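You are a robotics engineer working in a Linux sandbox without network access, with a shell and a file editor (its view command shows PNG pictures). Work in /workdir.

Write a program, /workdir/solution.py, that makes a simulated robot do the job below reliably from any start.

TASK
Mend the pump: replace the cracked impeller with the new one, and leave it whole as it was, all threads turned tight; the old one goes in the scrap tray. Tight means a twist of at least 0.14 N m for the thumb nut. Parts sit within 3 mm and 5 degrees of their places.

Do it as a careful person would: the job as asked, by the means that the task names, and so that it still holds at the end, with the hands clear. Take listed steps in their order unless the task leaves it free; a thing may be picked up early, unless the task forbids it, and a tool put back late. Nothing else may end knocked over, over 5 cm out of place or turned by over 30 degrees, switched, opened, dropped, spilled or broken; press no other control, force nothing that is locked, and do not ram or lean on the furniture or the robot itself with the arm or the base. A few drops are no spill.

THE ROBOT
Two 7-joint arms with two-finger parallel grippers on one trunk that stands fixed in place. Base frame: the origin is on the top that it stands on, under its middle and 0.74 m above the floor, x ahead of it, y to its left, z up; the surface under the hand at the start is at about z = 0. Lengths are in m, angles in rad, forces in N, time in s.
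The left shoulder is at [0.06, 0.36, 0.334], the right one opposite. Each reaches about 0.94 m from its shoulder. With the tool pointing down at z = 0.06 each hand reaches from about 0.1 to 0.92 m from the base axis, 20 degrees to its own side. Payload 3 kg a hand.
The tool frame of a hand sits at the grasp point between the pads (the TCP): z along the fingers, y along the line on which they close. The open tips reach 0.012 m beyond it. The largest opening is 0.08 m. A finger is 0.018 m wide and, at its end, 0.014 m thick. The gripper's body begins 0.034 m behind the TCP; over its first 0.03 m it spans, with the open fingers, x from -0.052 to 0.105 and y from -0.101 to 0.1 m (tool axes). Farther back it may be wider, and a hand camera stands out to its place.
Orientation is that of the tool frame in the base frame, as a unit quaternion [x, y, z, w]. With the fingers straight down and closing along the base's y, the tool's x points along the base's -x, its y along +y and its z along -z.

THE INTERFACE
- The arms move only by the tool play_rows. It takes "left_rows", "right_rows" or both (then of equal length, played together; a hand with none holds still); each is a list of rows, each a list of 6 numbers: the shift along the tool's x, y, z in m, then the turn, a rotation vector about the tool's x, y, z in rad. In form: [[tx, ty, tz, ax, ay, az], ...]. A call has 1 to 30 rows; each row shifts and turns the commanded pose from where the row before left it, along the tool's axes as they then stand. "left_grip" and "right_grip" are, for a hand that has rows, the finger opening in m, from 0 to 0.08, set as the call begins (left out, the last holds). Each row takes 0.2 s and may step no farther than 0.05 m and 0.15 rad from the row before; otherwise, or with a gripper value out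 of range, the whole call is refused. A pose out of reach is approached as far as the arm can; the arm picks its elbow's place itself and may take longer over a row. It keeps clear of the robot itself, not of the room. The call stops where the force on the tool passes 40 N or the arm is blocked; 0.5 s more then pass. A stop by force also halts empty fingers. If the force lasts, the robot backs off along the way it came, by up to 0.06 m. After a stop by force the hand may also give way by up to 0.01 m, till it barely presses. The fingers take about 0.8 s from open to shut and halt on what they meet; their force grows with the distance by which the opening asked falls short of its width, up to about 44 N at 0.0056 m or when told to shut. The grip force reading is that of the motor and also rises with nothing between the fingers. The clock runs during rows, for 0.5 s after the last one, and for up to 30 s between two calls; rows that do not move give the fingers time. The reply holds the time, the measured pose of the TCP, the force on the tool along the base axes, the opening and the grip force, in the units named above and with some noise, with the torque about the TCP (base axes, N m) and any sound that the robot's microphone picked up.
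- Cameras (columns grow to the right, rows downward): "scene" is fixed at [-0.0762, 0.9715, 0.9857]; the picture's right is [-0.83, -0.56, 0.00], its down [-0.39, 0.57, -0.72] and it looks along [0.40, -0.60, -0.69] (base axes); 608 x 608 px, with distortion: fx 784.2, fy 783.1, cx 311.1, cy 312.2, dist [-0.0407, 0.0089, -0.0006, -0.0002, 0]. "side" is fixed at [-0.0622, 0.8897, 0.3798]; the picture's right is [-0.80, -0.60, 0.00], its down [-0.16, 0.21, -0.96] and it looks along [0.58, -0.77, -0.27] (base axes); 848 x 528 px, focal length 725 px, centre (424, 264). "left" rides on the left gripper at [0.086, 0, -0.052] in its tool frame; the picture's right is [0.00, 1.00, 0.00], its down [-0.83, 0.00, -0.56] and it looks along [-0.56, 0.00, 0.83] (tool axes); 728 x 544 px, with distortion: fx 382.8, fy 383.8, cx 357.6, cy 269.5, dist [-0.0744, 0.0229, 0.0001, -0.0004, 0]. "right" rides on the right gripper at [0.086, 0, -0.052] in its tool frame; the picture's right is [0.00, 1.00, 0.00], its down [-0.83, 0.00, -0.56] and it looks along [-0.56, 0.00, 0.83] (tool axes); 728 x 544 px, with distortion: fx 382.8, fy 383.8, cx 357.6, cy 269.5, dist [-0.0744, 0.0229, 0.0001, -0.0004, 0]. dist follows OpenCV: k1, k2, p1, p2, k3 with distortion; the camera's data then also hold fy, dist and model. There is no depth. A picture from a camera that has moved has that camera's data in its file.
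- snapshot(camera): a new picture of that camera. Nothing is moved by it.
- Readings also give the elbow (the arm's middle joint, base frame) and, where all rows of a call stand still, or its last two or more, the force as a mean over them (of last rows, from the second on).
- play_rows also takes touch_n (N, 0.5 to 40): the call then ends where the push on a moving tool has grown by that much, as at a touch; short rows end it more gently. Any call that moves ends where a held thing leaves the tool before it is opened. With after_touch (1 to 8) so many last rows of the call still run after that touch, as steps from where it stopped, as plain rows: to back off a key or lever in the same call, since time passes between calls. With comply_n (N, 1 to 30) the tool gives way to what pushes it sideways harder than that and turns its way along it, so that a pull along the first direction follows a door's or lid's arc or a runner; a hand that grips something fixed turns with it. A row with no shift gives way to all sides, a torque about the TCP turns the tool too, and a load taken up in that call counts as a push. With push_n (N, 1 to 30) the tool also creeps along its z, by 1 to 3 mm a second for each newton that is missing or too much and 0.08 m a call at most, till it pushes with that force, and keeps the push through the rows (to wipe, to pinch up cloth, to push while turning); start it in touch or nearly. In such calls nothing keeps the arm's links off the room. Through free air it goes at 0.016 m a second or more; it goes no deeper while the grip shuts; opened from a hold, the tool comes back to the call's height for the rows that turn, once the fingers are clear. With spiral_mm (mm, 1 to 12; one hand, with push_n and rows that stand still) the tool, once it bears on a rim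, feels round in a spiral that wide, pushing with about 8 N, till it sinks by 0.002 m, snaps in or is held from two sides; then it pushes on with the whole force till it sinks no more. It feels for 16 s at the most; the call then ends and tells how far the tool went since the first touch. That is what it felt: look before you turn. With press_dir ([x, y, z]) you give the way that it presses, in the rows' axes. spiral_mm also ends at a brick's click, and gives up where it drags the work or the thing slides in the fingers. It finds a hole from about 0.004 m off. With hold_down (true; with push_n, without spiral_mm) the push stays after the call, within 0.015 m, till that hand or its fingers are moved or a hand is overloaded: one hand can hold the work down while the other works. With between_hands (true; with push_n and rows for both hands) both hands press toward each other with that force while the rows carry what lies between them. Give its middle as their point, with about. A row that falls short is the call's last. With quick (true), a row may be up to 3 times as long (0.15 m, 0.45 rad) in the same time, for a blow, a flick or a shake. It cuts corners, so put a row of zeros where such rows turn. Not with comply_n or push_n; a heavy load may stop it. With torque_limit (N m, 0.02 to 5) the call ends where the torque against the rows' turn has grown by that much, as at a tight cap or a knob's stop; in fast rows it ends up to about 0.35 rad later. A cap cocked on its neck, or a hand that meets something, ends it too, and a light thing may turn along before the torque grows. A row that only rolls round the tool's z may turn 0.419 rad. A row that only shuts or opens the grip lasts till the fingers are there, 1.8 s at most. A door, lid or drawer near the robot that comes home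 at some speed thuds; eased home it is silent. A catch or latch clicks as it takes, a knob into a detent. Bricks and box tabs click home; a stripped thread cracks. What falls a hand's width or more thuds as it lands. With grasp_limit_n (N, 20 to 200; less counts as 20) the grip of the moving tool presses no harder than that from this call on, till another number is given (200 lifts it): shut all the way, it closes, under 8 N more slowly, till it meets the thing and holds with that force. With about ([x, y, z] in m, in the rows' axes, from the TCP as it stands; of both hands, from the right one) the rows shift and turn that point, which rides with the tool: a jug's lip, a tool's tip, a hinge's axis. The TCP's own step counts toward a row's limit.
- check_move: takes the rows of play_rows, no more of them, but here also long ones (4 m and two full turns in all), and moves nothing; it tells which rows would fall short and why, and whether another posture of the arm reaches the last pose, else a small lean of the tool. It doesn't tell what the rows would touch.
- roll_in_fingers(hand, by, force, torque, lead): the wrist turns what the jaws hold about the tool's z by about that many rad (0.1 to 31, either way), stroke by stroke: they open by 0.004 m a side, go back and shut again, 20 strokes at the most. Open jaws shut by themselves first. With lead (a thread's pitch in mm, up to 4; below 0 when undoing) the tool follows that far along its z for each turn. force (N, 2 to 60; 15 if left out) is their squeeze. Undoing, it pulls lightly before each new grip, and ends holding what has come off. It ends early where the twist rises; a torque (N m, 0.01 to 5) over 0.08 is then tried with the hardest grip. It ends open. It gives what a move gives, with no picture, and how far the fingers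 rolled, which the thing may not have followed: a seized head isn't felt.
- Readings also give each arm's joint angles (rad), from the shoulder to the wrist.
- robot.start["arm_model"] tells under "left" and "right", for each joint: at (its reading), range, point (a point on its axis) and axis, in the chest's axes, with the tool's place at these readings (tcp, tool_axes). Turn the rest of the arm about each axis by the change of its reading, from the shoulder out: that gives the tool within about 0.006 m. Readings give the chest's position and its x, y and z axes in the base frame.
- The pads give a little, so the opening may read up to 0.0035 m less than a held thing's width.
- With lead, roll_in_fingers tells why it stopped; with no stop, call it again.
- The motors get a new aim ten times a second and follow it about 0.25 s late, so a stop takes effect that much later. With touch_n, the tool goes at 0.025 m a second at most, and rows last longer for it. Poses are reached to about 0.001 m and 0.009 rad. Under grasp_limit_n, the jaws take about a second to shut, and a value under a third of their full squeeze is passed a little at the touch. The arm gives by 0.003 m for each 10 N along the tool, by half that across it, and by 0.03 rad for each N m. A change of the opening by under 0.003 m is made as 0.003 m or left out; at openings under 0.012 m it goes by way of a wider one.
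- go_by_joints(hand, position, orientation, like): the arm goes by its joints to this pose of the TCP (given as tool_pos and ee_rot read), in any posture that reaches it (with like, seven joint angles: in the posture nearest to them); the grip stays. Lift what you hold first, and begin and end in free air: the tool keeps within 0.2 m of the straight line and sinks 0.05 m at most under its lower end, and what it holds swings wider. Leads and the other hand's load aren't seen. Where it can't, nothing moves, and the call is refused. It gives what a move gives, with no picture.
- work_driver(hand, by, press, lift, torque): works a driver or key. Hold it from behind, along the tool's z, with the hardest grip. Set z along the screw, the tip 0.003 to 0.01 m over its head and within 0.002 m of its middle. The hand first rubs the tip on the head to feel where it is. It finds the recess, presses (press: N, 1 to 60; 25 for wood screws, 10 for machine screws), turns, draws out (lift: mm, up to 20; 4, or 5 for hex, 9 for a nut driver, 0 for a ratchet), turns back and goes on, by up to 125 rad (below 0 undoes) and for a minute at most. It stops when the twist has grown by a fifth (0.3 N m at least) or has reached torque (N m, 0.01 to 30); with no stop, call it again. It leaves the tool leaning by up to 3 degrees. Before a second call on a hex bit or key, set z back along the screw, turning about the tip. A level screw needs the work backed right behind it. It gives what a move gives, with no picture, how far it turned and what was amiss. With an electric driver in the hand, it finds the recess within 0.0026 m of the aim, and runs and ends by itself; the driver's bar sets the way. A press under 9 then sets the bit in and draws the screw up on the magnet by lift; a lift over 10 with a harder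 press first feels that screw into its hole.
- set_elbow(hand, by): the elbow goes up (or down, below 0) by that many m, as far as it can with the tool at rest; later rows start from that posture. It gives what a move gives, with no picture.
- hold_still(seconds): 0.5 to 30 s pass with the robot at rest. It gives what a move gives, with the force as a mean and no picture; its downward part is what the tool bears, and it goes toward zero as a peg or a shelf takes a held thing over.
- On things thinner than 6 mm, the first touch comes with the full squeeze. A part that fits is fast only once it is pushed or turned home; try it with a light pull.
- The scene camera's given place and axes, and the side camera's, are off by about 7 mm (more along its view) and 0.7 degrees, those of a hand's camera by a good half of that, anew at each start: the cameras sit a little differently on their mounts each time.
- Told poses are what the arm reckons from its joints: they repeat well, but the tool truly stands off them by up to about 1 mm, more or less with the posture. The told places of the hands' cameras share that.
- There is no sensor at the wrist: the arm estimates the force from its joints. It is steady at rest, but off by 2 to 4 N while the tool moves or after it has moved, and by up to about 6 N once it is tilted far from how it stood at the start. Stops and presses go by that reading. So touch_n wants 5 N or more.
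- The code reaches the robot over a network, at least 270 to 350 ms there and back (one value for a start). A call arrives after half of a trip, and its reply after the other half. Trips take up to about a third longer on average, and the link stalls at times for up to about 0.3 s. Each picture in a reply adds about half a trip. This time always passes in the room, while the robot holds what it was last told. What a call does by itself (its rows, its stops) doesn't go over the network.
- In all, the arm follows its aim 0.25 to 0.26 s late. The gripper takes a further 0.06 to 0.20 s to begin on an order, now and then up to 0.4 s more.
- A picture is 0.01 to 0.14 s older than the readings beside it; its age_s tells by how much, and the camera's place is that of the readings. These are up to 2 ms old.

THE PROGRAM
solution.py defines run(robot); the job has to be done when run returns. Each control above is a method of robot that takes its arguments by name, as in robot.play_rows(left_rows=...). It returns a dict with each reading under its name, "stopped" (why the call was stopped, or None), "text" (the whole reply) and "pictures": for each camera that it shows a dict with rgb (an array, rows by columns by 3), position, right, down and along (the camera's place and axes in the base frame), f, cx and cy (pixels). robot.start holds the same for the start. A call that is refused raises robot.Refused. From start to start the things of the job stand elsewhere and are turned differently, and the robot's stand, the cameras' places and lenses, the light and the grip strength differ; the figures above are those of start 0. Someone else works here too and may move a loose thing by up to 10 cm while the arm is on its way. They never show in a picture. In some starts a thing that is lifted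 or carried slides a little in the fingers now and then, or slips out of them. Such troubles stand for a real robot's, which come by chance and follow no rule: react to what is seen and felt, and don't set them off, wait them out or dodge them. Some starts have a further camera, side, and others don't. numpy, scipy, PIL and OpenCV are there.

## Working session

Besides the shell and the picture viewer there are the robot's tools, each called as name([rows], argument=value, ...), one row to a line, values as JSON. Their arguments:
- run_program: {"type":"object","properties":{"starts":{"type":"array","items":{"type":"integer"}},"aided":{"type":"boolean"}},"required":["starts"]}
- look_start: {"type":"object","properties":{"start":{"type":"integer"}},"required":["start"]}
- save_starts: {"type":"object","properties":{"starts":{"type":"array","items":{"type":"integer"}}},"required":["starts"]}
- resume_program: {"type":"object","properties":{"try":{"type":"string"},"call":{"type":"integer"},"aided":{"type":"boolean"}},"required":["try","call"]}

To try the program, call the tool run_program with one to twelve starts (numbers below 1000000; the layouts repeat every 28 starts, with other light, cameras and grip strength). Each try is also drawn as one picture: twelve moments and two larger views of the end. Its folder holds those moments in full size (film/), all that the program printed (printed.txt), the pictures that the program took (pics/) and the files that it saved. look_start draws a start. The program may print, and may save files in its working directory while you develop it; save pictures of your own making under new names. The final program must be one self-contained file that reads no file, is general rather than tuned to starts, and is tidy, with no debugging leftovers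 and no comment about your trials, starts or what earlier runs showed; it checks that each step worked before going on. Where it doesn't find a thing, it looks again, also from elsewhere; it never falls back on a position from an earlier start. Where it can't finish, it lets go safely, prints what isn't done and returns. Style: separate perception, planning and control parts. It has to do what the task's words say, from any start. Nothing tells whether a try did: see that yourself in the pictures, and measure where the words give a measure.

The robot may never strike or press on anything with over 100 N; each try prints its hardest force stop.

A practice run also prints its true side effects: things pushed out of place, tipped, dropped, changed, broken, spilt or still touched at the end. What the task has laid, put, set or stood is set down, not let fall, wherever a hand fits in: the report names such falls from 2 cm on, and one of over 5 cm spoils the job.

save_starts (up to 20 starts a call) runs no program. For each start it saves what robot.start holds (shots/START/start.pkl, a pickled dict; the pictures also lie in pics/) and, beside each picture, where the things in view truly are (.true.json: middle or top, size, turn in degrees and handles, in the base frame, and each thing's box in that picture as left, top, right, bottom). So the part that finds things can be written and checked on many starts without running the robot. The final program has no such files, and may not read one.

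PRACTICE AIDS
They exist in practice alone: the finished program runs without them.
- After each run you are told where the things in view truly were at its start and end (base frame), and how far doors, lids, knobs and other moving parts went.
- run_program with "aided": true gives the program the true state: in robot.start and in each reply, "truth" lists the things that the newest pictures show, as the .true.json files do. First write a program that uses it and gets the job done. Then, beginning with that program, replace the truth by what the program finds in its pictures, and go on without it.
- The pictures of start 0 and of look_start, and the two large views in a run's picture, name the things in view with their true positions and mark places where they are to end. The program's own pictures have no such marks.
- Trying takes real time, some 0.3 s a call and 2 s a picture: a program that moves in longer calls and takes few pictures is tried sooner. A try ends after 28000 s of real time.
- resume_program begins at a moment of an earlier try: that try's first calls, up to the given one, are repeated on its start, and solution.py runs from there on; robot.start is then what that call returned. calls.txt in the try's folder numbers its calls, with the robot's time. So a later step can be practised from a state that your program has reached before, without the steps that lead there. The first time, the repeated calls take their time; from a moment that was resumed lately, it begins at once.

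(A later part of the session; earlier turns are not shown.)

run_program(starts=[324,325,326,327,350])

```text
start 324: the program ran to its end; ended at 1473 s after 604 calls; force stops 0; side effects: none; picture: runs/052_start324/film.png
truly, at the start (base frame, m): pump jig middle [0.223, -0.032, 0.047], turned -12.0 degrees; pump housing middle [0.233, -0.025, 0.081], turned -12.0 degrees; new impeller middle [0.421, 0.286, 0.015], turned -114.0 degrees; thumb nut middle [0.233, 0.013, 0.091], turned -12.0 degrees; thumb nut middle [0.18, -0.047, 0.091], turned -12.0 degrees; thumb nut middle [0.258, -0.063, 0.091], turned -12.0 degrees; cracked impeller middle [0.223, -0.032, 0.068], turned -12.0 degrees; scrap top [0.396, -0.236, 0.004], turned -120.0 degrees; scrap tray middle [0.396, -0.236, 0.01], turned -120.0 degrees; pump leaflet middle [0.626, -0.058, 0.133], turned -89.0 degrees; spares tray middle [0.416, 0.25, 0.01], turned -114.0 degrees
truly, at the end (base frame, m): pump jig middle [0.22, -0.032, 0.047], turned -12.0 degrees; pump housing middle [0.23, -0.025, 0.081], turned -12.0 degrees; new impeller middle [0.22, -0.032, 0.068], turned 100.0 degrees; thumb nut middle [0.23, 0.013, 0.091], turned -149.0 degrees; thumb nut middle [0.176, -0.046, 0.091], turned 28.0 degrees; thumb nut middle [0.254, -0.063, 0.091], turned -156.0 degrees; cracked impeller middle [0.4, -0.235, 0.015], turned -5.0 degrees; scrap top [0.396, -0.236, 0.004], turned -120.0 degrees
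The pump is mended.

start 325: the program ran to its end; ended at 1480 s after 613 calls; force stops 0; side effects: none; picture: runs/052_start325/film.png
truly, at the start (base frame, m): pump jig middle [0.175, -0.14, 0.047], turned -79.0 degrees; pump housing middle [0.186, -0.146, 0.081], turned -79.0 degrees; new impeller middle [0.261, 0.191, 0.015], turned -82.0 degrees; thumb nut middle [0.22, -0.131, 0.091], turned -79.0 degrees; thumb nut middle [0.145, -0.106, 0.091], turned -79.0 degrees; thumb nut middle [0.16, -0.184, 0.091], turned -79.0 degrees; scrap top [0.349, -0.338, 0.004], turned -87.0 degrees; pump leaflet middle [0.513, -0.013, 0.133], turned -85.0 degrees; scrap tray middle [0.349, -0.338, 0.01], turned -87.0 degrees
truly, at the end (base frame, m): pump jig middle [0.177, -0.138, 0.047], turned -78.0 degrees; pump housing middle [0.188, -0.145, 0.081], turned -77.0 degrees; new impeller middle [0.177, -0.138, 0.068], turned 107.0 degrees; thumb nut middle [0.222, -0.128, 0.091], turned -47.0 degrees; thumb nut middle [0.146, -0.104, 0.091], turned -27.0 degrees; thumb nut middle [0.163, -0.182, 0.091], turned -26.0 degrees; cracked impeller middle [0.348, -0.343, 0.015], turned -23.0 degrees; scrap top [0.349, -0.338, 0.004], turned -87.0 degrees
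The pump is mended.

start 326: the program ran to its end; ended at 1522 s after 633 calls; force stops 0; side effects: none; picture: runs/052_start326/film.png
truly, at the start (base frame, m): pump jig middle [0.166, -0.096, 0.047], turned -83.0 degrees; pump housing middle [0.176, -0.103, 0.081], turned -83.0 degrees; new impeller middle [0.325, 0.276, 0.015], turned -112.0 degrees; thumb nut middle [0.211, -0.09, 0.091], turned -83.0 degrees; thumb nut middle [0.138, -0.059, 0.091], turned -83.0 degrees; thumb nut middle [0.148, -0.138, 0.091], turned -83.0 degrees; cracked impeller middle [0.166, -0.096, 0.068], turned -83.0 degrees; scrap top [0.403, -0.308, 0.004], turned -60.0 degrees; pump leaflet middle [0.555, 0.029, 0.133], turned -93.0 degrees; scrap tray middle [0.403, -0.308, 0.01], turned -60.0 degrees
truly, at the end (base frame, m): pump jig middle [0.163, -0.093, 0.047], turned -84.0 degrees; pump housing middle [0.173, -0.1, 0.081], turned -84.0 degrees; new impeller middle [0.163, -0.093, 0.068], turned 79.0 degrees; thumb nut middle [0.209, -0.088, 0.091], turned -137.0 degrees; thumb nut middle [0.136, -0.056, 0.091], turned 89.0 degrees; thumb nut middle [0.144, -0.135, 0.091], turned -44.0 degrees; cracked impeller middle [0.393, -0.304, 0.015], turned -136.0 degrees; scrap top [0.403, -0.308, 0.004], turned -60.0 degrees
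screw on thumb nut 2: the fingers didn't meet the thumb nut
The pump is mended.

start 327: the program ran to its end; ended at 1379 s after 595 calls; force stops 0; side effects: none; picture: runs/052_start327/film.png
truly, at the start (base frame, m): pump jig middle [0.322, -0.065, 0.047], turned -38.0 degrees; pump housing middle [0.334, -0.063, 0.081], turned -38.0 degrees; new impeller middle [0.406, 0.197, 0.015], turned -100.0 degrees; thumb nut middle [0.35, -0.029, 0.091], turned -38.0 degrees; thumb nut middle [0.276, -0.059, 0.091], turned -38.0 degrees; thumb nut middle [0.339, -0.108, 0.091], turned -38.0 degrees; cracked impeller middle [0.322, -0.065, 0.068], turned -38.0 degrees; scrap top [0.399, -0.385, 0.004], turned -76.0 degrees; pump leaflet middle [0.617, -0.138, 0.133], turned -93.0 degrees; spares tray middle [0.41, 0.16, 0.01], turned -100.0 degrees; scrap tray middle [0.399, -0.385, 0.01], turned -76.0 degrees
truly, at the end (base frame, m): pump jig middle [0.321, -0.065, 0.047], turned -37.0 degrees; pump housing middle [0.333, -0.062, 0.081], turned -37.0 degrees; new impeller middle [0.321, -0.065, 0.068], turned -40.0 degrees; thumb nut middle [0.348, -0.028, 0.091], turned 12.0 degrees; thumb nut middle [0.275, -0.059, 0.091], turned 10.0 degrees; thumb nut middle [0.339, -0.107, 0.091], turned 4.0 degrees; cracked impeller middle [0.395, -0.384, 0.015], turned -91.0 degrees; scrap top [0.399, -0.385, 0.004], turned -76.0 degrees
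The pump is mended.

start 350: the program ran to its end; ended at 565 s after 227 calls; force stops 0; side effects: none; picture: runs/052_start350/film.png
truly, at the start (base frame, m): pump jig middle [0.214, 0.11, 0.047], turned -84.0 degrees; pump housing middle [0.224, 0.103, 0.081], turned -84.0 degrees; new impeller middle [0.279, 0.399, 0.015], turned -118.0 degrees; thumb nut middle [0.26, 0.115, 0.091], turned -84.0 degrees; thumb nut middle [0.187, 0.147, 0.091], turned -84.0 degrees; thumb nut middle [0.195, 0.068, 0.091], turned -84.0 degrees; scrap top [0.3, -0.154, 0.004], turned -75.0 degrees; pump leaflet middle [0.495, -0.002, 0.133], turned -92.0 degrees; yellow t-shirt middle [0.275, 0.614, 0.035], its own corners (two of the hem, then the upper outer ends) [[0.279, 0.694, 0.002], [0.298, 0.619, 0.001], [0.176, 0.597, 0.001], [0.348, 0.674, 0.003]], the middle of its top edge [0.222, 0.522, 0.002], 17% lying open; spares tray middle [0.272, 0.364, 0.01], turned -118.0 degrees; scrap tray middle [0.3, -0.154, 0.01], turned -75.0 degrees
truly, at the end (base frame, m): pump jig middle [0.214, 0.11, 0.047], turned -84.0 degrees; pump housing middle [0.224, 0.103, 0.081], turned -84.0 degrees; new impeller middle [0.279, 0.399, 0.015], turned -118.0 degrees; thumb nut middle [0.26, 0.115, 0.091], turned -84.0 degrees; thumb nut middle [0.187, 0.147, 0.091], turned -84.0 degrees; thumb nut middle [0.195, 0.068, 0.091], turned -84.0 degrees; scrap top [0.3, -0.154, 0.004], turned -75.0 degrees; yellow t-shirt middle [0.275, 0.614, 0.035], its own corners (two of the hem, then the upper outer ends) [[0.279, 0.694, 0.002], [0.298, 0.619, 0.001], [0.176, 0.597, 0.001], [0.348, 0.674, 0.003]], the middle of its top edge [0.222, 0.522, 0.002], 17%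 lying open
measure the pump: out of reach
measure the pump: the views of the pump don't agree
measure the pump: out of reach
measure the pump: the views of the pump don't agree
measure the pump: out of reach
measure the pump: the views of the pump don't agree
measure the pump: out of reach
measure the pump: the views of the pump don't agree
measure the pump: out of reach
measure the pump: the views of the pump don't agree
measure the pump: out of reach
measure the pump: the views of the pump don't agree
Not done: measure the pump; choose where to lay the parts; take off thumb nut 1; take off thumb nut 2; take off thumb nut 3; take off the housing; put the cracked impeller in the scrap tray; fit the new impeller; put the housing back; screw on thumb nut 1; screw on thumb nut 2; screw on thumb nut 3; tighten thumb nut 1; tighten thumb nut 2; tighten thumb nut 3; retighten thumb nut 1; retighten thumb nut 2; retighten thumb nut 3; check the pump; draw the hands clear
```

View /workdir/runs/052_start350/film.png

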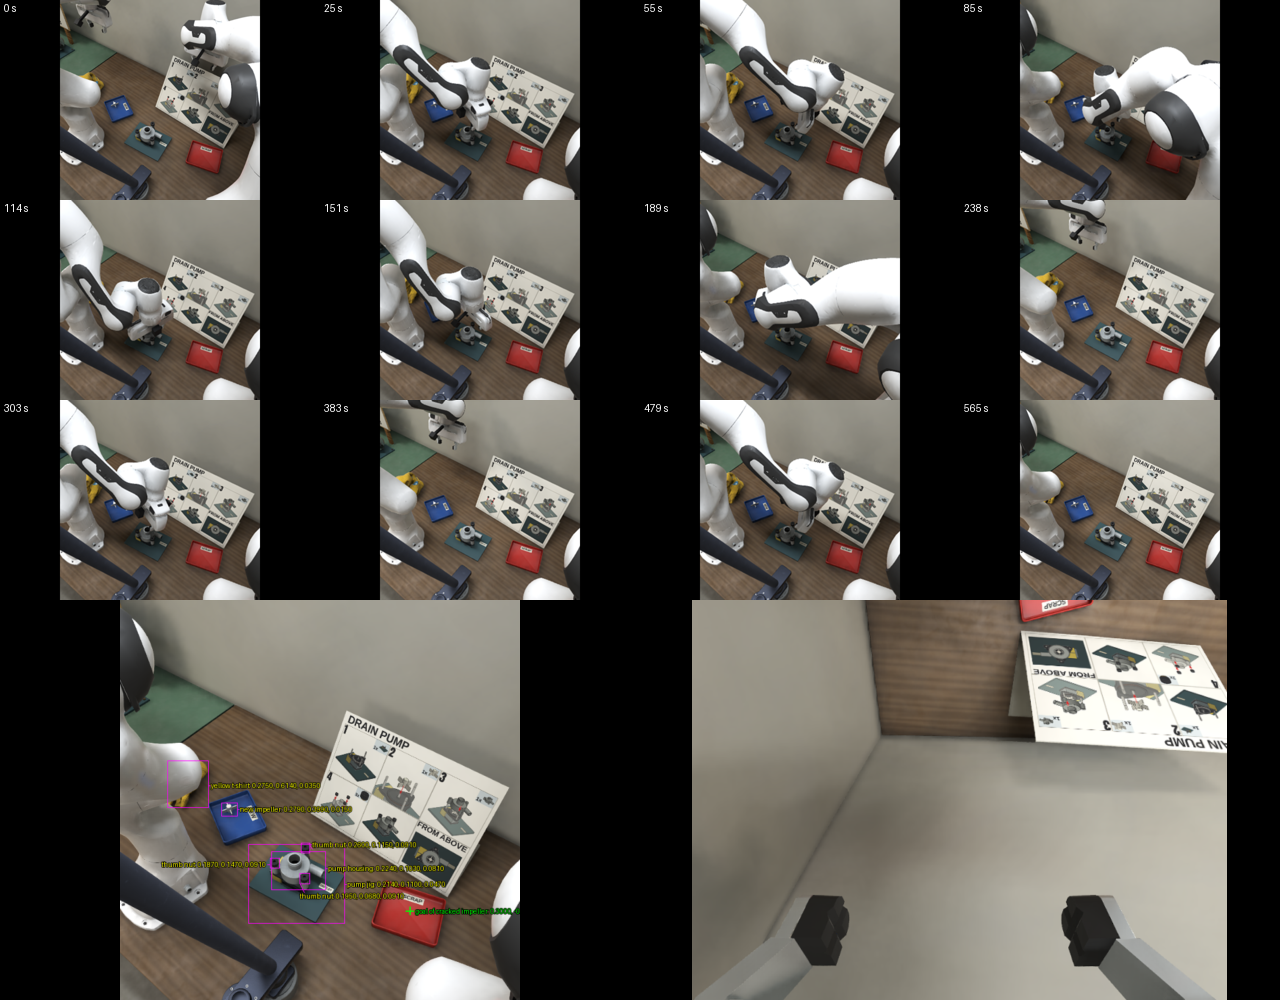

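```bash
cd /workdir; ls runs/052_start350 runs/052_start350/pics | head -100; head -80 runs/052_start350/calls.txt | cut -c1-200
```

```text
runs/052_start350:
calls.txt
film
film.png
pics
printed.txt
solution.py

runs/052_start350/pics:
000_left.json
000_left.png
000_right.json
000_right.png
000_scene.json
000_scene.png
000_side.json
000_side.png
005_left.json
005_left.png
006_right.json
006_right.png
010_left.json
010_left.png
013_left.json
013_left.png
015_left.json
015_left.png
018_left.json
018_left.png
031_left.json
031_left.png
033_left.json
033_left.png
036_left.json
036_left.png
038_left.json
038_left.png
045_right.json
045_right.png
048_right.json
048_right.png
050_right.json
050_right.png
053_right.json
053_right.png
060_left.json
060_left.png
062_left.json
062_left.png
065_left.json
065_left.png
067_left.json
067_left.png
079_left.json
079_left.png
082_left.json
082_left.png
084_left.json
084_left.png
087_left.json
087_left.png
093_right.json
093_right.png
096_right.json
096_right.png
098_right.json
098_right.png
100_right.json
100_right.png
107_left.json
107_left.png
109_left.json
109_left.png
111_left.json
111_left.png
114_left.json
114_left.png
125_left.json
125_left.png
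127_left.json
127_left.png
129_left.json
129_left.png
132_left.json
132_left.png
138_right.json
138_right.png
140_right.json
140_right.png
142_right.json
142_right.png
144_right.json
144_right.png
150_left.json
150_left.png
152_left.json
152_left.png
154_left.json
154_left.png
157_left.json
1 1.1 s play_rows
2 3.2 s go_by_joints
3 5.7 s go_by_joints
4 6.2 s snapshot
5 6.8 s snapshot
6 11.4 s go_by_joints
7 13.7 s go_by_joints
8 14.1 s snapshot
9 16.7 s go_by_joints
10 17.1 s snapshot
11 20.5 s go_by_joints
12 20.8 s snapshot
13 24.7 s go_by_joints
14 25.2 s snapshot
15 29.4 s play_rows
16 34.1 s go_by_joints
17 37.8 s go_by_joints
18 42.4 s play_rows
19 44.6 s play_rows
20 47.9 s go_by_joints
21 51.8 s go_by_joints
22 54.6 s go_by_joints
23 55.1 s snapshot
24 57.7 s go_by_joints
25 58.1 s snapshot
26 61.5 s go_by_joints
27 61.9 s snapshot
28 65.8 s go_by_joints
29 66.2 s snapshot
30 70.5 s play_rows
31 75.2 s go_by_joints
32 78.5 s go_by_joints
33 81.8 s play_rows
34 82.1 s snapshot
35 84.8 s go_by_joints
36 85.2 s snapshot
37 88.8 s go_by_joints
38 89.1 s snapshot
39 92.6 s go_by_joints
40 93.1 s snapshot
41 96.0 s play_rows
42 100.5 s go_by_joints
43 104.2 s go_by_joints
44 107.1 s go_by_joints
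45 107.5 s snapshot
46 110.1 s go_by_joints
47 110.5 s snapshot
48 114.0 s go_by_joints
49 114.4 s snapshot
50 118.4 s go_by_joints
51 118.8 s snapshot
52 123.0 s play_rows
53 127.6 s go_by_joints
54 131.3 s go_by_joints
55 135.9 s play_rows
56 138.1 s play_rows
57 141.3 s go_by_joints
58 145.0 s go_by_joints
59 147.9 s go_by_joints
60 148.2 s snapshot
61 150.9 s go_by_joints
62 151.3 s snapshot
63 154.6 s go_by_joints
64 155.0 s snapshot
65 158.9 s go_by_joints
66 159.3 s snapshot
67 163.5 s play_rows
68 168.1 s go_by_joints
69 171.3 s go_by_joints
70 174.7 s play_rows
71 175.2 s snapshot
72 177.9 s go_by_joints
73 178.3 s snapshot
74 181.8 s go_by_joints
75 182.2 s snapshot
76 185.8 s go_by_joints
77 186.2 s snapshot
78 189.0 s play_rows
79 193.3 s go_by_joints
80 196.8 s go_by_joints
```

```bash
cd /workdir; cat src/60_job.py
```

```text
# ======================================================================================================================
# The job
# ======================================================================================================================

class Job:
    """The steps of the repair. Each one checks its result, and raises a Setback if that isn't right."""

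    STROKES = round((THREAD_TOP - NUT_SEAT) / PITCH * np.pi / SWEEP)        # from a nut's seat to the thread's end

    def __init__(self, robot):
        self.robot, self.scene = robot, Scene()
        left, right = ArmModel(robot.start, "left"), ArmModel(robot.start, "right")
        self.arms = [Arm(robot, "left", Planner(left, right, self.scene)),
                     Arm(robot, "right", Planner(right, left, self.scene))]

    # ---- the arms' turns ----

    def rest(self, arm):
        if np.linalg.norm(arm.aim.p - arm.planner.model.rest.p) > 0.01:
            arm.travel(arm.planner.model.rest)

    def engage(self, arm):
        """Give the table to this arm."""
        self.rest(next(other for other in self.arms if other is not arm))
        return arm

    def main_arm(self):
        """The arm farther from the pump, which has room to work on it from straight above."""
        return self.engage(max(self.arms, key=lambda arm: apart(arm.planner.model.shoulder, self.scene.pump.p)))

    # ---- looking ----

    def overview(self, shift):
        """A picture from each hand, high above the table."""
        for arm in sorted(self.arms, key=lambda arm: -arm.planner.model.sense * arm.aim.p[1]):
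            arm.travel(Pose(np.array([0.37, -0.2 * arm.planner.model.sense + shift, 0.33]), 0.0, 0.55))
        return [arm.look() for arm in self.arms]

    def survey(self):
        """Find the pump, the trays and what must be kept clear of."""
        scene, views, middle = self.scene, [], np.array([0.3, 0.0, 0.0])
        for shift in (0.0, 0.08, -0.08):
            views += self.overview(shift)
            pump = search_pump(views, middle, 0.3)
            leaflet = pump and search_leaflet(views, pump)
            trays = {colour: search_tray(views, colour, middle, 0.55) for colour in ("blue", "red")}
            if leaflet and all(trays.values()):
                scene.pump, scene.leaflet, scene.trays = pump, leaflet, trays
                scene.cloth, scene.table = search_cloth(views, pump), bare_table(views, pump.p)
                scene.new.place = upright(at_height(trays["blue"].p, TRAY_FLOOR))
                return
        raise Setback("the pump, its leaflet and both trays aren't all to be seen")

    def calibrate(self):
        """Learn how each camera sits on its hand, from views all round the pump."""
        for arm in sorted(self.arms, key=lambda arm: apart(arm.planner.model.shoulder, self.scene.pump.p)):
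            self.engage(arm)
            views = [self.view_pump(arm)]
            for turn in (-0.8, 0.9, 2.5):
                pose = arm.planner.viewpoint(at_height(self.scene.pump.p, 0.1), 0.105, turn, (0.0, 0.25, -0.25, 0.45))
                if pose:
                    arm.travel(pose)
                    views.append(arm.look())
            (pump, support), mount = calibrate(views, self.scene.pump, 0.01)
            if support < 0.6:
                raise Setback("the views of the pump don't agree")
            self.scene.pump, arm.mount = pump, mount

    def views_around(self, arm, point, distance):
        """Views of a point from above, then from higher up and of what lies around it."""
        around = [(0.12 * level(angle), 0.2) for angle in np.arange(4) * np.pi / 2]
        for shift, each in [(0, distance), (0, 0.25), *around]:
            pose = arm.planner.viewpoint(point + shift, each)
            if pose:
                arm.travel(pose)
                yield arm.look()

    def view_pump(self, arm):
        """Look for the pump where it last stood and round about. Returns the view that shows it."""
        for view in self.views_around(arm, at_height(self.scene.pump.p, 0.1), 0.12):
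            pump = search_pump([view], self.scene.pump.p, 0.15)
            if pump:
                self.scene.pump = refine_pump(view, pump, self.scene.housing.fitted) or pump
                return view
        raise Setback("the pump isn't to be seen")

    def note_trays(self, view):
        """Note anew where the trays stand that this view shows."""
        for colour, tray in self.scene.trays.items():
            if apart(tray.p, view.camera.p) < 0.2:
                self.scene.trays[colour] = search_tray([view], colour, tray.p, 0.13) or tray

    def spot(self, view, item, near, within):
        """The place of a loose item in this view, or None."""
        for pieces, frame in self.scene.bodies(item):
            view.hide(pieces, frame)
        return find_part(view, item.part, near, within, self.scene.floor)

    def sight(self, view, item, near):
        """Note the place of a loose item if this view shows it close to that point. Returns whether it does."""
        place = self.spot(view, item, near, 0.03)
        item.place, item.doubtful = place or item.place, place is None
        return place is not None

    def locate(self, item):
        """If it is in doubt where a loose item is, look where it last lay and round about, with one hand's camera
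        and then the other's. One that was lost over its stud or shaft may have fallen back onto it."""
        if item.fitted or not item.doubtful:
            return
        near = item.place.p
        if apart(near, self.scene.pump.point(item.seat.p)) < 0.03:
            view, perch = self.view_pump(self.main_arm()), self.scene.pump.carry(item.seat)
            if shows_part(view, item.part, upright(at_height(perch.p, THREAD_TOP)) if item.part is NUT else perch):
                item.fitted, item.place, item.slack = True, None, self.STROKES
                return
        for arm in sorted(self.arms, key=lambda arm: abs(apart(arm.planner.model.shoulder, near) - 0.4)):
            for view in self.views_around(self.engage(arm), at_height(near, 0), 0.16):
                self.note_trays(view)
                for _ in range(3):
                    glimpse = self.spot(view, item, near, 0.25)
                    if glimpse is None:
                        break
                    closer = next(self.views_around(arm, at_height(glimpse.p, 0), 0.12), view)
                    if self.sight(closer, item, glimpse.p):
                        return
                    view.hide(item.part.pieces, glimpse)
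        raise Setback(f"the {item.part.name} isn't to be seen anywhere near")

    def sees_ground(self, arm, part, frame, colour, spot):
        """Look past a part at that frame whether the ground that it needs round a spot has this colour."""
        view = arm.look()
        view.hide(part.pieces, frame)
        return shows_ground(view, colour, spot, part.radius + 0.01)

    def hover(self, arm, pose, height):
        """Go above a pose at the pump and look. Returns the pose as it should be for the pump seen, and the view."""
        before = self.scene.pump
        arm.travel(pose.at(height))
        view = arm.look()
        pump = refine_pump(view, before, self.scene.housing.fitted)
        if pump is None or apart(pump.p, before.p) > 0.006:
            self.view_pump(arm)
            raise Setback("the pump has been moved")
        self.scene.pump = pump
        return pose.following(before, pump), view

    # ---- taking up and setting down ----

    def grip_for(self, item, frame, suits):
        """The arm, engaged, and the pose that take the item from that frame."""
        planner, pose = needed(choose_grip([arm.planner for arm in self.arms], item, frame, suits),
                               f"no hand can get at the {item.part.name}")
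        return self.engage(next(arm for arm in self.arms if arm.planner is planner)), pose

    def pick_up(self, item, suits):
        """Take a loose item, looking at it from just above first. Returns the arm that carries it."""
        item.doubtful, before = True, item.place
        arm, pose = self.grip_for(item, before, suits)
        arm.grip(item.opening)
        arm.travel(pose.moved(UP * 0.04))
        seen = self.sight(arm.look(), item, before.p)
        shift = item.place.point(UP * item.part.height / 2) - before.point(UP * item.part.height / 2)
        if not seen or np.linalg.norm(shift) > 0.008 or item.place.axes[:, 2] @ before.axes[:, 2] < np.cos(0.25):
            raise Setback(f"the {item.part.name} has been moved")
        pose, item.doubtful = gripping(item.part, item.place, pose.yaw, pose.lean), True
        arm.slide(pose.at(arm.aim.p[2]))
        arm.come_down(pose.p[2])
        arm.clasp(item)
        arm.take(item, item.place)
        arm.rise(0.03)
        return arm

    def lift_off(self, item, suits):
        """Draw the housing or the impeller straight up from its seat. Returns the arm that carries it."""
        arm, pose = self.grip_for(item, self.scene.pump.carry(item.seat), suits)
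        arm.grip(item.part.opening)
        pose, _ = self.hover(arm, pose, 0.14)
        arm.slide(pose.at(arm.aim.p[2]))
        arm.come_down(pose.p[2])
        arm.clasp(item)
        arm.take(item, self.scene.pump.carry(item.seat))
        arm.rise(0.014, step=0.001)
        arm.rise(0.034, step=0.003)
        return arm

    def unscrew(self, nut):
        """Turn a nut till it lifts off its stud. Returns the arm that carries it."""
        arm, middle = self.come_to_nut(nut)
        for _ in range(self.STROKES + 12):
            self.turn_nut(arm, nut, middle, 1)
            if nut.slack > self.STROKES and not arm.holds_fast():
                arm.take(nut, upright(arm.tool.p - UP * NUT.grip))
                arm.rise(0.012)
                return arm
        raise Setback("the nut doesn't come off")

    def fetch(self, item, suits):
        """Take an item from wherever it is. Returns the arm that carries it."""
        self.locate(item)
        if not item.fitted:
            return self.pick_up(item, suits)
        return self.unscrew(item) if item.part is NUT else self.lift_off(item, suits)

    def set_down(self, arm, foot, ground):
        """Stand the carried item on that spot if the hand gets there and sees that ground. Returns whether it did."""
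        item = arm.item
        pose = arm.planner.setting(item, arm.hold, foot)
        if pose is None:
            return False
        arm.travel(pose.moved(UP * 0.04))
        if not self.sees_ground(arm, item.part, arm.tool.carry(arm.hold), ground, foot):
            return False
        if abs(righting(arm.hold)) > TIPPED + 0.05:
            arm.come_down(pose.p[2] + 0.002)
        elif not arm.lower(pose.p[2] - 0.012):
            raise Setback(f"nothing bears the {item.part.name}")
        arm.release()
        self.sight(arm.look(), item, foot)
        return True

    def park(self, arm):
        """Stand the carried item on a free spot of the table."""
        item = arm.item
        for _ in range(4):
            if item.parking is None or not arm.planner.setting(item, arm.hold, item.parking):
                item.parking = needed(arm.planner.parking(item, arm.hold), f"there is no room for the {item.part.name}")
            if self.set_down(arm, item.parking, "wood"):
                return
            points, bare = self.scene.table
            self.scene.table, item.parking = (points, np.minimum(bare, apart(points, item.parking))), None
        raise Setback(f"no spot is free for the {item.part.name}")

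    def bring(self, item):
        """Carry an item to just above its seat; if it can't be fitted as it was taken, set it down as nearly upright as
        may be and take it anew. Returns the arm, and the pose in which the item would sit there."""
        def fitting(planner, hold):
            return planner.fitting(item, hold)

        for _ in range(6):
            arm = self.fetch(item, fitting)
            pose = fitting(arm.planner, arm.hold)
            if pose:
                break
            self.park(arm)
        else:
            raise Setback(f"no grip on the {item.part.name} lets it be fitted")
        pose, view = self.hover(arm, pose, max(STUD_TOP + 0.017 + item.part.grip, 0.135))
        seat = self.scene.pump.carry(item.seat)
        if item.part is HOUSING:
            arm.hold = refine_held(view, HOUSING, arm.hold)
            pose = pose.turned(wrap(seat.yaw - pose.frame.carry(arm.hold).yaw))
        return arm, pose if item.part is NUT else placing(arm.hold, seat.p, pose.yaw)

    def insert(self, item, top):
        """Start the housing down its studs or the impeller down its shaft, which end at that height.
        Returns the arm that holds it, and the pose in which it would be seated."""
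        arm, seated = self.bring(item)
        rim = seated.moved(UP * (top - item.seat.p[2]))
        for _ in range(3):
            if not arm.bear_on(rim, 0.005):
                arm.feel_round()
            if arm.tool.p[2] < rim.p[2] - 0.0045:
                return arm, seated
            arm.slide(arm.aim.at(rim.p[2] + 0.006), step=0.002)
        raise Setback(f"the {item.part.name} doesn't go into its place")

    def leave_seated(self, arm):
        """Let go of the item in its seat, and see that it stays there."""
        item = arm.item
        arm.release()
        if not shows_part(arm.look(), item.part, self.scene.pump.carry(item.seat)):
            raise Setback(f"the {item.part.name} doesn't sit in its place")
        item.fitted, item.place = True, None

    # ---- the steps ----

    def reserve_parking(self):
        """Keep a spot on the table for each part that comes off, the largest first."""
        for item in (self.scene.housing, *self.scene.nuts):
            item.parking = self.main_arm().planner.parking(item)

    def come_to_nut(self, nut):
        """Set the fingers round a nut on its stud. Returns the arm, and the middle of a stroke on the seated nut."""
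        arm = self.main_arm()
        arm.grip(NUT.opening)
        middle, _ = self.hover(arm, needed(arm.planner.turning(nut), "the hand has no room to turn a nut"), 0.135)
        arm.slide(middle.at(arm.aim.p[2]))
        arm.come_down(middle.p[2] + self.lift(nut))
        arm.clasp(nut)
        return arm, middle

    def lift(self, nut):
        """How high a nut on its stud stands over its seat."""
        return np.clip(nut.slack, 0, self.STROKES) * PITCH * SWEEP / np.pi

    def turn_nut(self, arm, nut, middle, way):
        """Give a nut one stroke: outward for a way of 1, inward for -1."""
        pose = middle.moved(UP * self.lift(nut))
        arm.stroke(pose.turned(-way * SWEEP), NUT.opening)
        arm.stroke(pose.turned(way * SWEEP), 0.0)
        if abs(arm.opening - NUT.width) > 0.003:
            raise Setback("the fingers have lost the nut")
        nut.slack += way

    def remove_nut(self, nut):
        """Unscrew a nut and stand it on the table."""
        self.locate(nut)
        if nut.fitted:
            self.park(self.unscrew(nut))

    def remove_housing(self):
        """Lift the housing off its studs and stand it on the table, clear of the pump."""
        housing = self.scene.housing
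        self.locate(housing)
        if housing.fitted:
            self.park(self.lift_off(housing, lambda planner, hold: planner.setting(housing, hold, housing.parking)))
        elif apart(housing.place.p, self.scene.pump.p) < 0.11:
            self.park(self.pick_up(housing, lambda planner, hold: True))

    def find_scrap_tray(self, arm):
        """Look for the scrap tray where it last stood and round about."""
        near = self.scene.trays["red"].p
        trays = (search_tray([view], "red", near, 0.15) for view in self.views_around(arm, near, 0.2))
        self.scene.trays["red"] = needed(next(filter(None, trays), None), "the scrap tray isn't to be seen")

    def scrap_impeller(self):
        """Stand the cracked impeller in the scrap tray. If it has fallen in where no hand gets at it, it stays."""
        def suits(planner, hold):
            return planner.setting(old, hold, middle())

        def middle():
            return at_height(self.scene.trays["red"].p, TRAY_FLOOR)

        def scrapped():
            self.locate(old)
            return not old.fitted and (np.abs(self.scene.trays["red"].local(old.place.p)[:2]) < TRAY_SIZE / 2).all()

        old = self.scene.old
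        if scrapped() and choose_grip([arm.planner for arm in self.arms], old, old.place, suits) is None:
            return
        arm = self.fetch(old, suits)
        if not self.set_down(arm, middle(), "red"):
            self.find_scrap_tray(arm)
            if not self.set_down(arm, middle(), "red"):
                raise Setback("the scrap tray has been moved")
        if not self.sees_ground(arm, old.part, old.place, "red", old.place.p):
            self.find_scrap_tray(arm)
        if not scrapped():
            raise Setback("the cracked impeller doesn't lie in the scrap tray")

    def fit_impeller(self):
        """Push the new impeller down its shaft till it snaps home."""
        arm, seated = self.insert(self.scene.new, SHAFT_TOP)
        for force in (20.0, 30.0, 30.0):
            arm.lower(seated.p[2] - 0.015, force, 0.001)
            if "snap" in arm.report:
                return self.leave_seated(arm)
        if arm.tool.p[2] > seated.p[2] + 0.0005:
            raise Setback("the new impeller doesn't go home on the shaft")
        self.leave_seated(arm)

    def fit_housing(self):
        """Lower the housing over its studs till it sits on the seal."""
        arm, seated = self.insert(self.scene.housing, STUD_TOP)
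        arm.lower(seated.p[2] - 0.008, 12.0, 0.002)
        if arm.tool.p[2] > seated.p[2] + 0.002:
            raise Setback("the housing doesn't go down onto the pump")
        self.leave_seated(arm)

    def start_nut(self, nut):
        """Set a nut on its stud and catch the thread. Returns the arm, and the middle of a stroke at the seat."""
        arm, middle = self.bring(nut)
        rim = middle.turned(SWEEP).moved(UP * (STUD_TOP - NUT_SEAT))
        for count in range(4):
            arm.stroke(rim.at(max(arm.aim.p[2], rim.p[2] + 0.008)), None)
            if not arm.bear_on(rim, 0.002) and count:
                arm.feel_round()
            arm.stroke(arm.aim.moved(UP * -0.0013).turned(-2 * SWEEP), None)
            if arm.holds_fast():
                nut.fitted, nut.slack, arm.item = True, self.STROKES - 1, None
                return arm, middle._replace(p=at_height(arm.tool.p, middle.p[2]))
        raise Setback("the nut doesn't catch its thread")

    def fit_nut(self, nut):
        """Run a nut down to its seat."""
        arm, middle = self.come_to_nut(nut) if nut.slack < self.STROKES else self.start_nut(nut)
        while nut.slack > 0:
            self.turn_nut(arm, nut, middle, -1)
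        arm.let_go(NUT)

    def tighten_nut(self, nut, ease=False):
        """Turn a nut till the fingers slip on it, and try that it withstands a twist well above the one asked for.
        With ease it is first backed off by a stroke, so that it seats anew on the clamped housing."""
        arm, middle = self.come_to_nut(nut)
        if ease and nut.slack <= 0:
            nut.slack = 0
            self.turn_nut(arm, nut, middle, 1)
        for _ in range(8):
            self.turn_nut(arm, nut, middle, -1)
            if nut.slack <= -3:
                arm.stroke(middle, NUT.opening)
                if arm.stroke(middle.turned(-0.4), 0.0, 0.02, torque_limit=2 * TIGHT):
                    return arm.let_go(NUT)
        raise Setback("the nut doesn't draw tight")

    def check_pump(self):
        """See that the housing and the nuts are in their places."""
        view = self.view_pump(self.main_arm())
        for item in (self.scene.housing, *self.scene.nuts):
            if not shows_part(view, item.part, self.scene.pump.carry(item.seat)):
                raise Setback(f"the {item.part.name} isn't to be seen in its place")

    def clear_hands(self):
        for arm in self.arms:
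            self.rest(arm)

    def recover(self):
        """Put down whatever is carried, open the fingers and draw the hands up."""
        for arm in self.arms:
            if arm.item:
                arm.slide(arm.aim.at(max(arm.aim.p[2], min(arm.aim.p[2] + 0.045, 0.16))), step=0.004)
                self.park(arm)
            elif arm.aim.p[2] < 0.13:
                arm.grip(min(arm.opening + 0.012, 0.08))
                arm.rise(0.035)

    def let_go(self):
        """Lower whatever is still carried onto what lies under it, and leave it there."""
        for arm in self.arms:
            if arm.item:
                arm.lower(0.0, step=0.01)
                arm.release()

    def steps(self):
        """The steps in their order, with their names."""
        nuts = list(enumerate(self.scene.nuts, 1))
        return [("find the pump and the trays", self.survey),
                ("measure the pump", self.calibrate),
                ("choose where to lay the parts", self.reserve_parking),
                *((f"take off thumb nut {number}", partial(self.remove_nut, nut)) for number, nut in nuts),
                ("take off the housing", self.remove_housing),
                ("put the cracked impeller in the scrap tray", self.scrap_impeller),
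                ("fit the new impeller", self.fit_impeller),
                ("put the housing back", self.fit_housing),
                *((f"screw on thumb nut {number}", partial(self.fit_nut, nut)) for number, nut in nuts),
                *((f"tighten thumb nut {number}", partial(self.tighten_nut, nut)) for number, nut in nuts),
                *((f"retighten thumb nut {number}", partial(self.tighten_nut, nut, True)) for number, nut in nuts),
                ("check the pump", self.check_pump),
                ("draw the hands clear", self.clear_hands)]

    def attempt(self, name, step, tries):
        """Run a step till it works. Returns whether it did. Poses stay shunned while obstacles follow each other."""
        setback = None
        for count in range(tries):
            if not isinstance(setback, Obstacle):
                for arm in self.arms:
                    arm.planner.shunned.clear()
            try:
                if count:
                    self.recover()
                step()
                return True
            except (Setback, self.robot.Refused, ValueError) as error:
                setback = error
                print(f"{name}: {setback}")
        return False


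def run(robot):
    """Do the steps in turn. If one can't be done, put everything down and tell what is left."""
    job = Job(robot)
    steps = job.steps()
    for index, (name, step) in enumerate(steps):
        if not job.attempt(name, step, 12):
            job.attempt("put the parts down", job.recover, 3)
            job.attempt("let go", job.let_go, 1)
            job.attempt("draw the hands clear", job.clear_hands, 2)
            print("Not done: " + "; ".join(name for name, _ in steps[index:]))
            return
    print("The pump is mended.")
```

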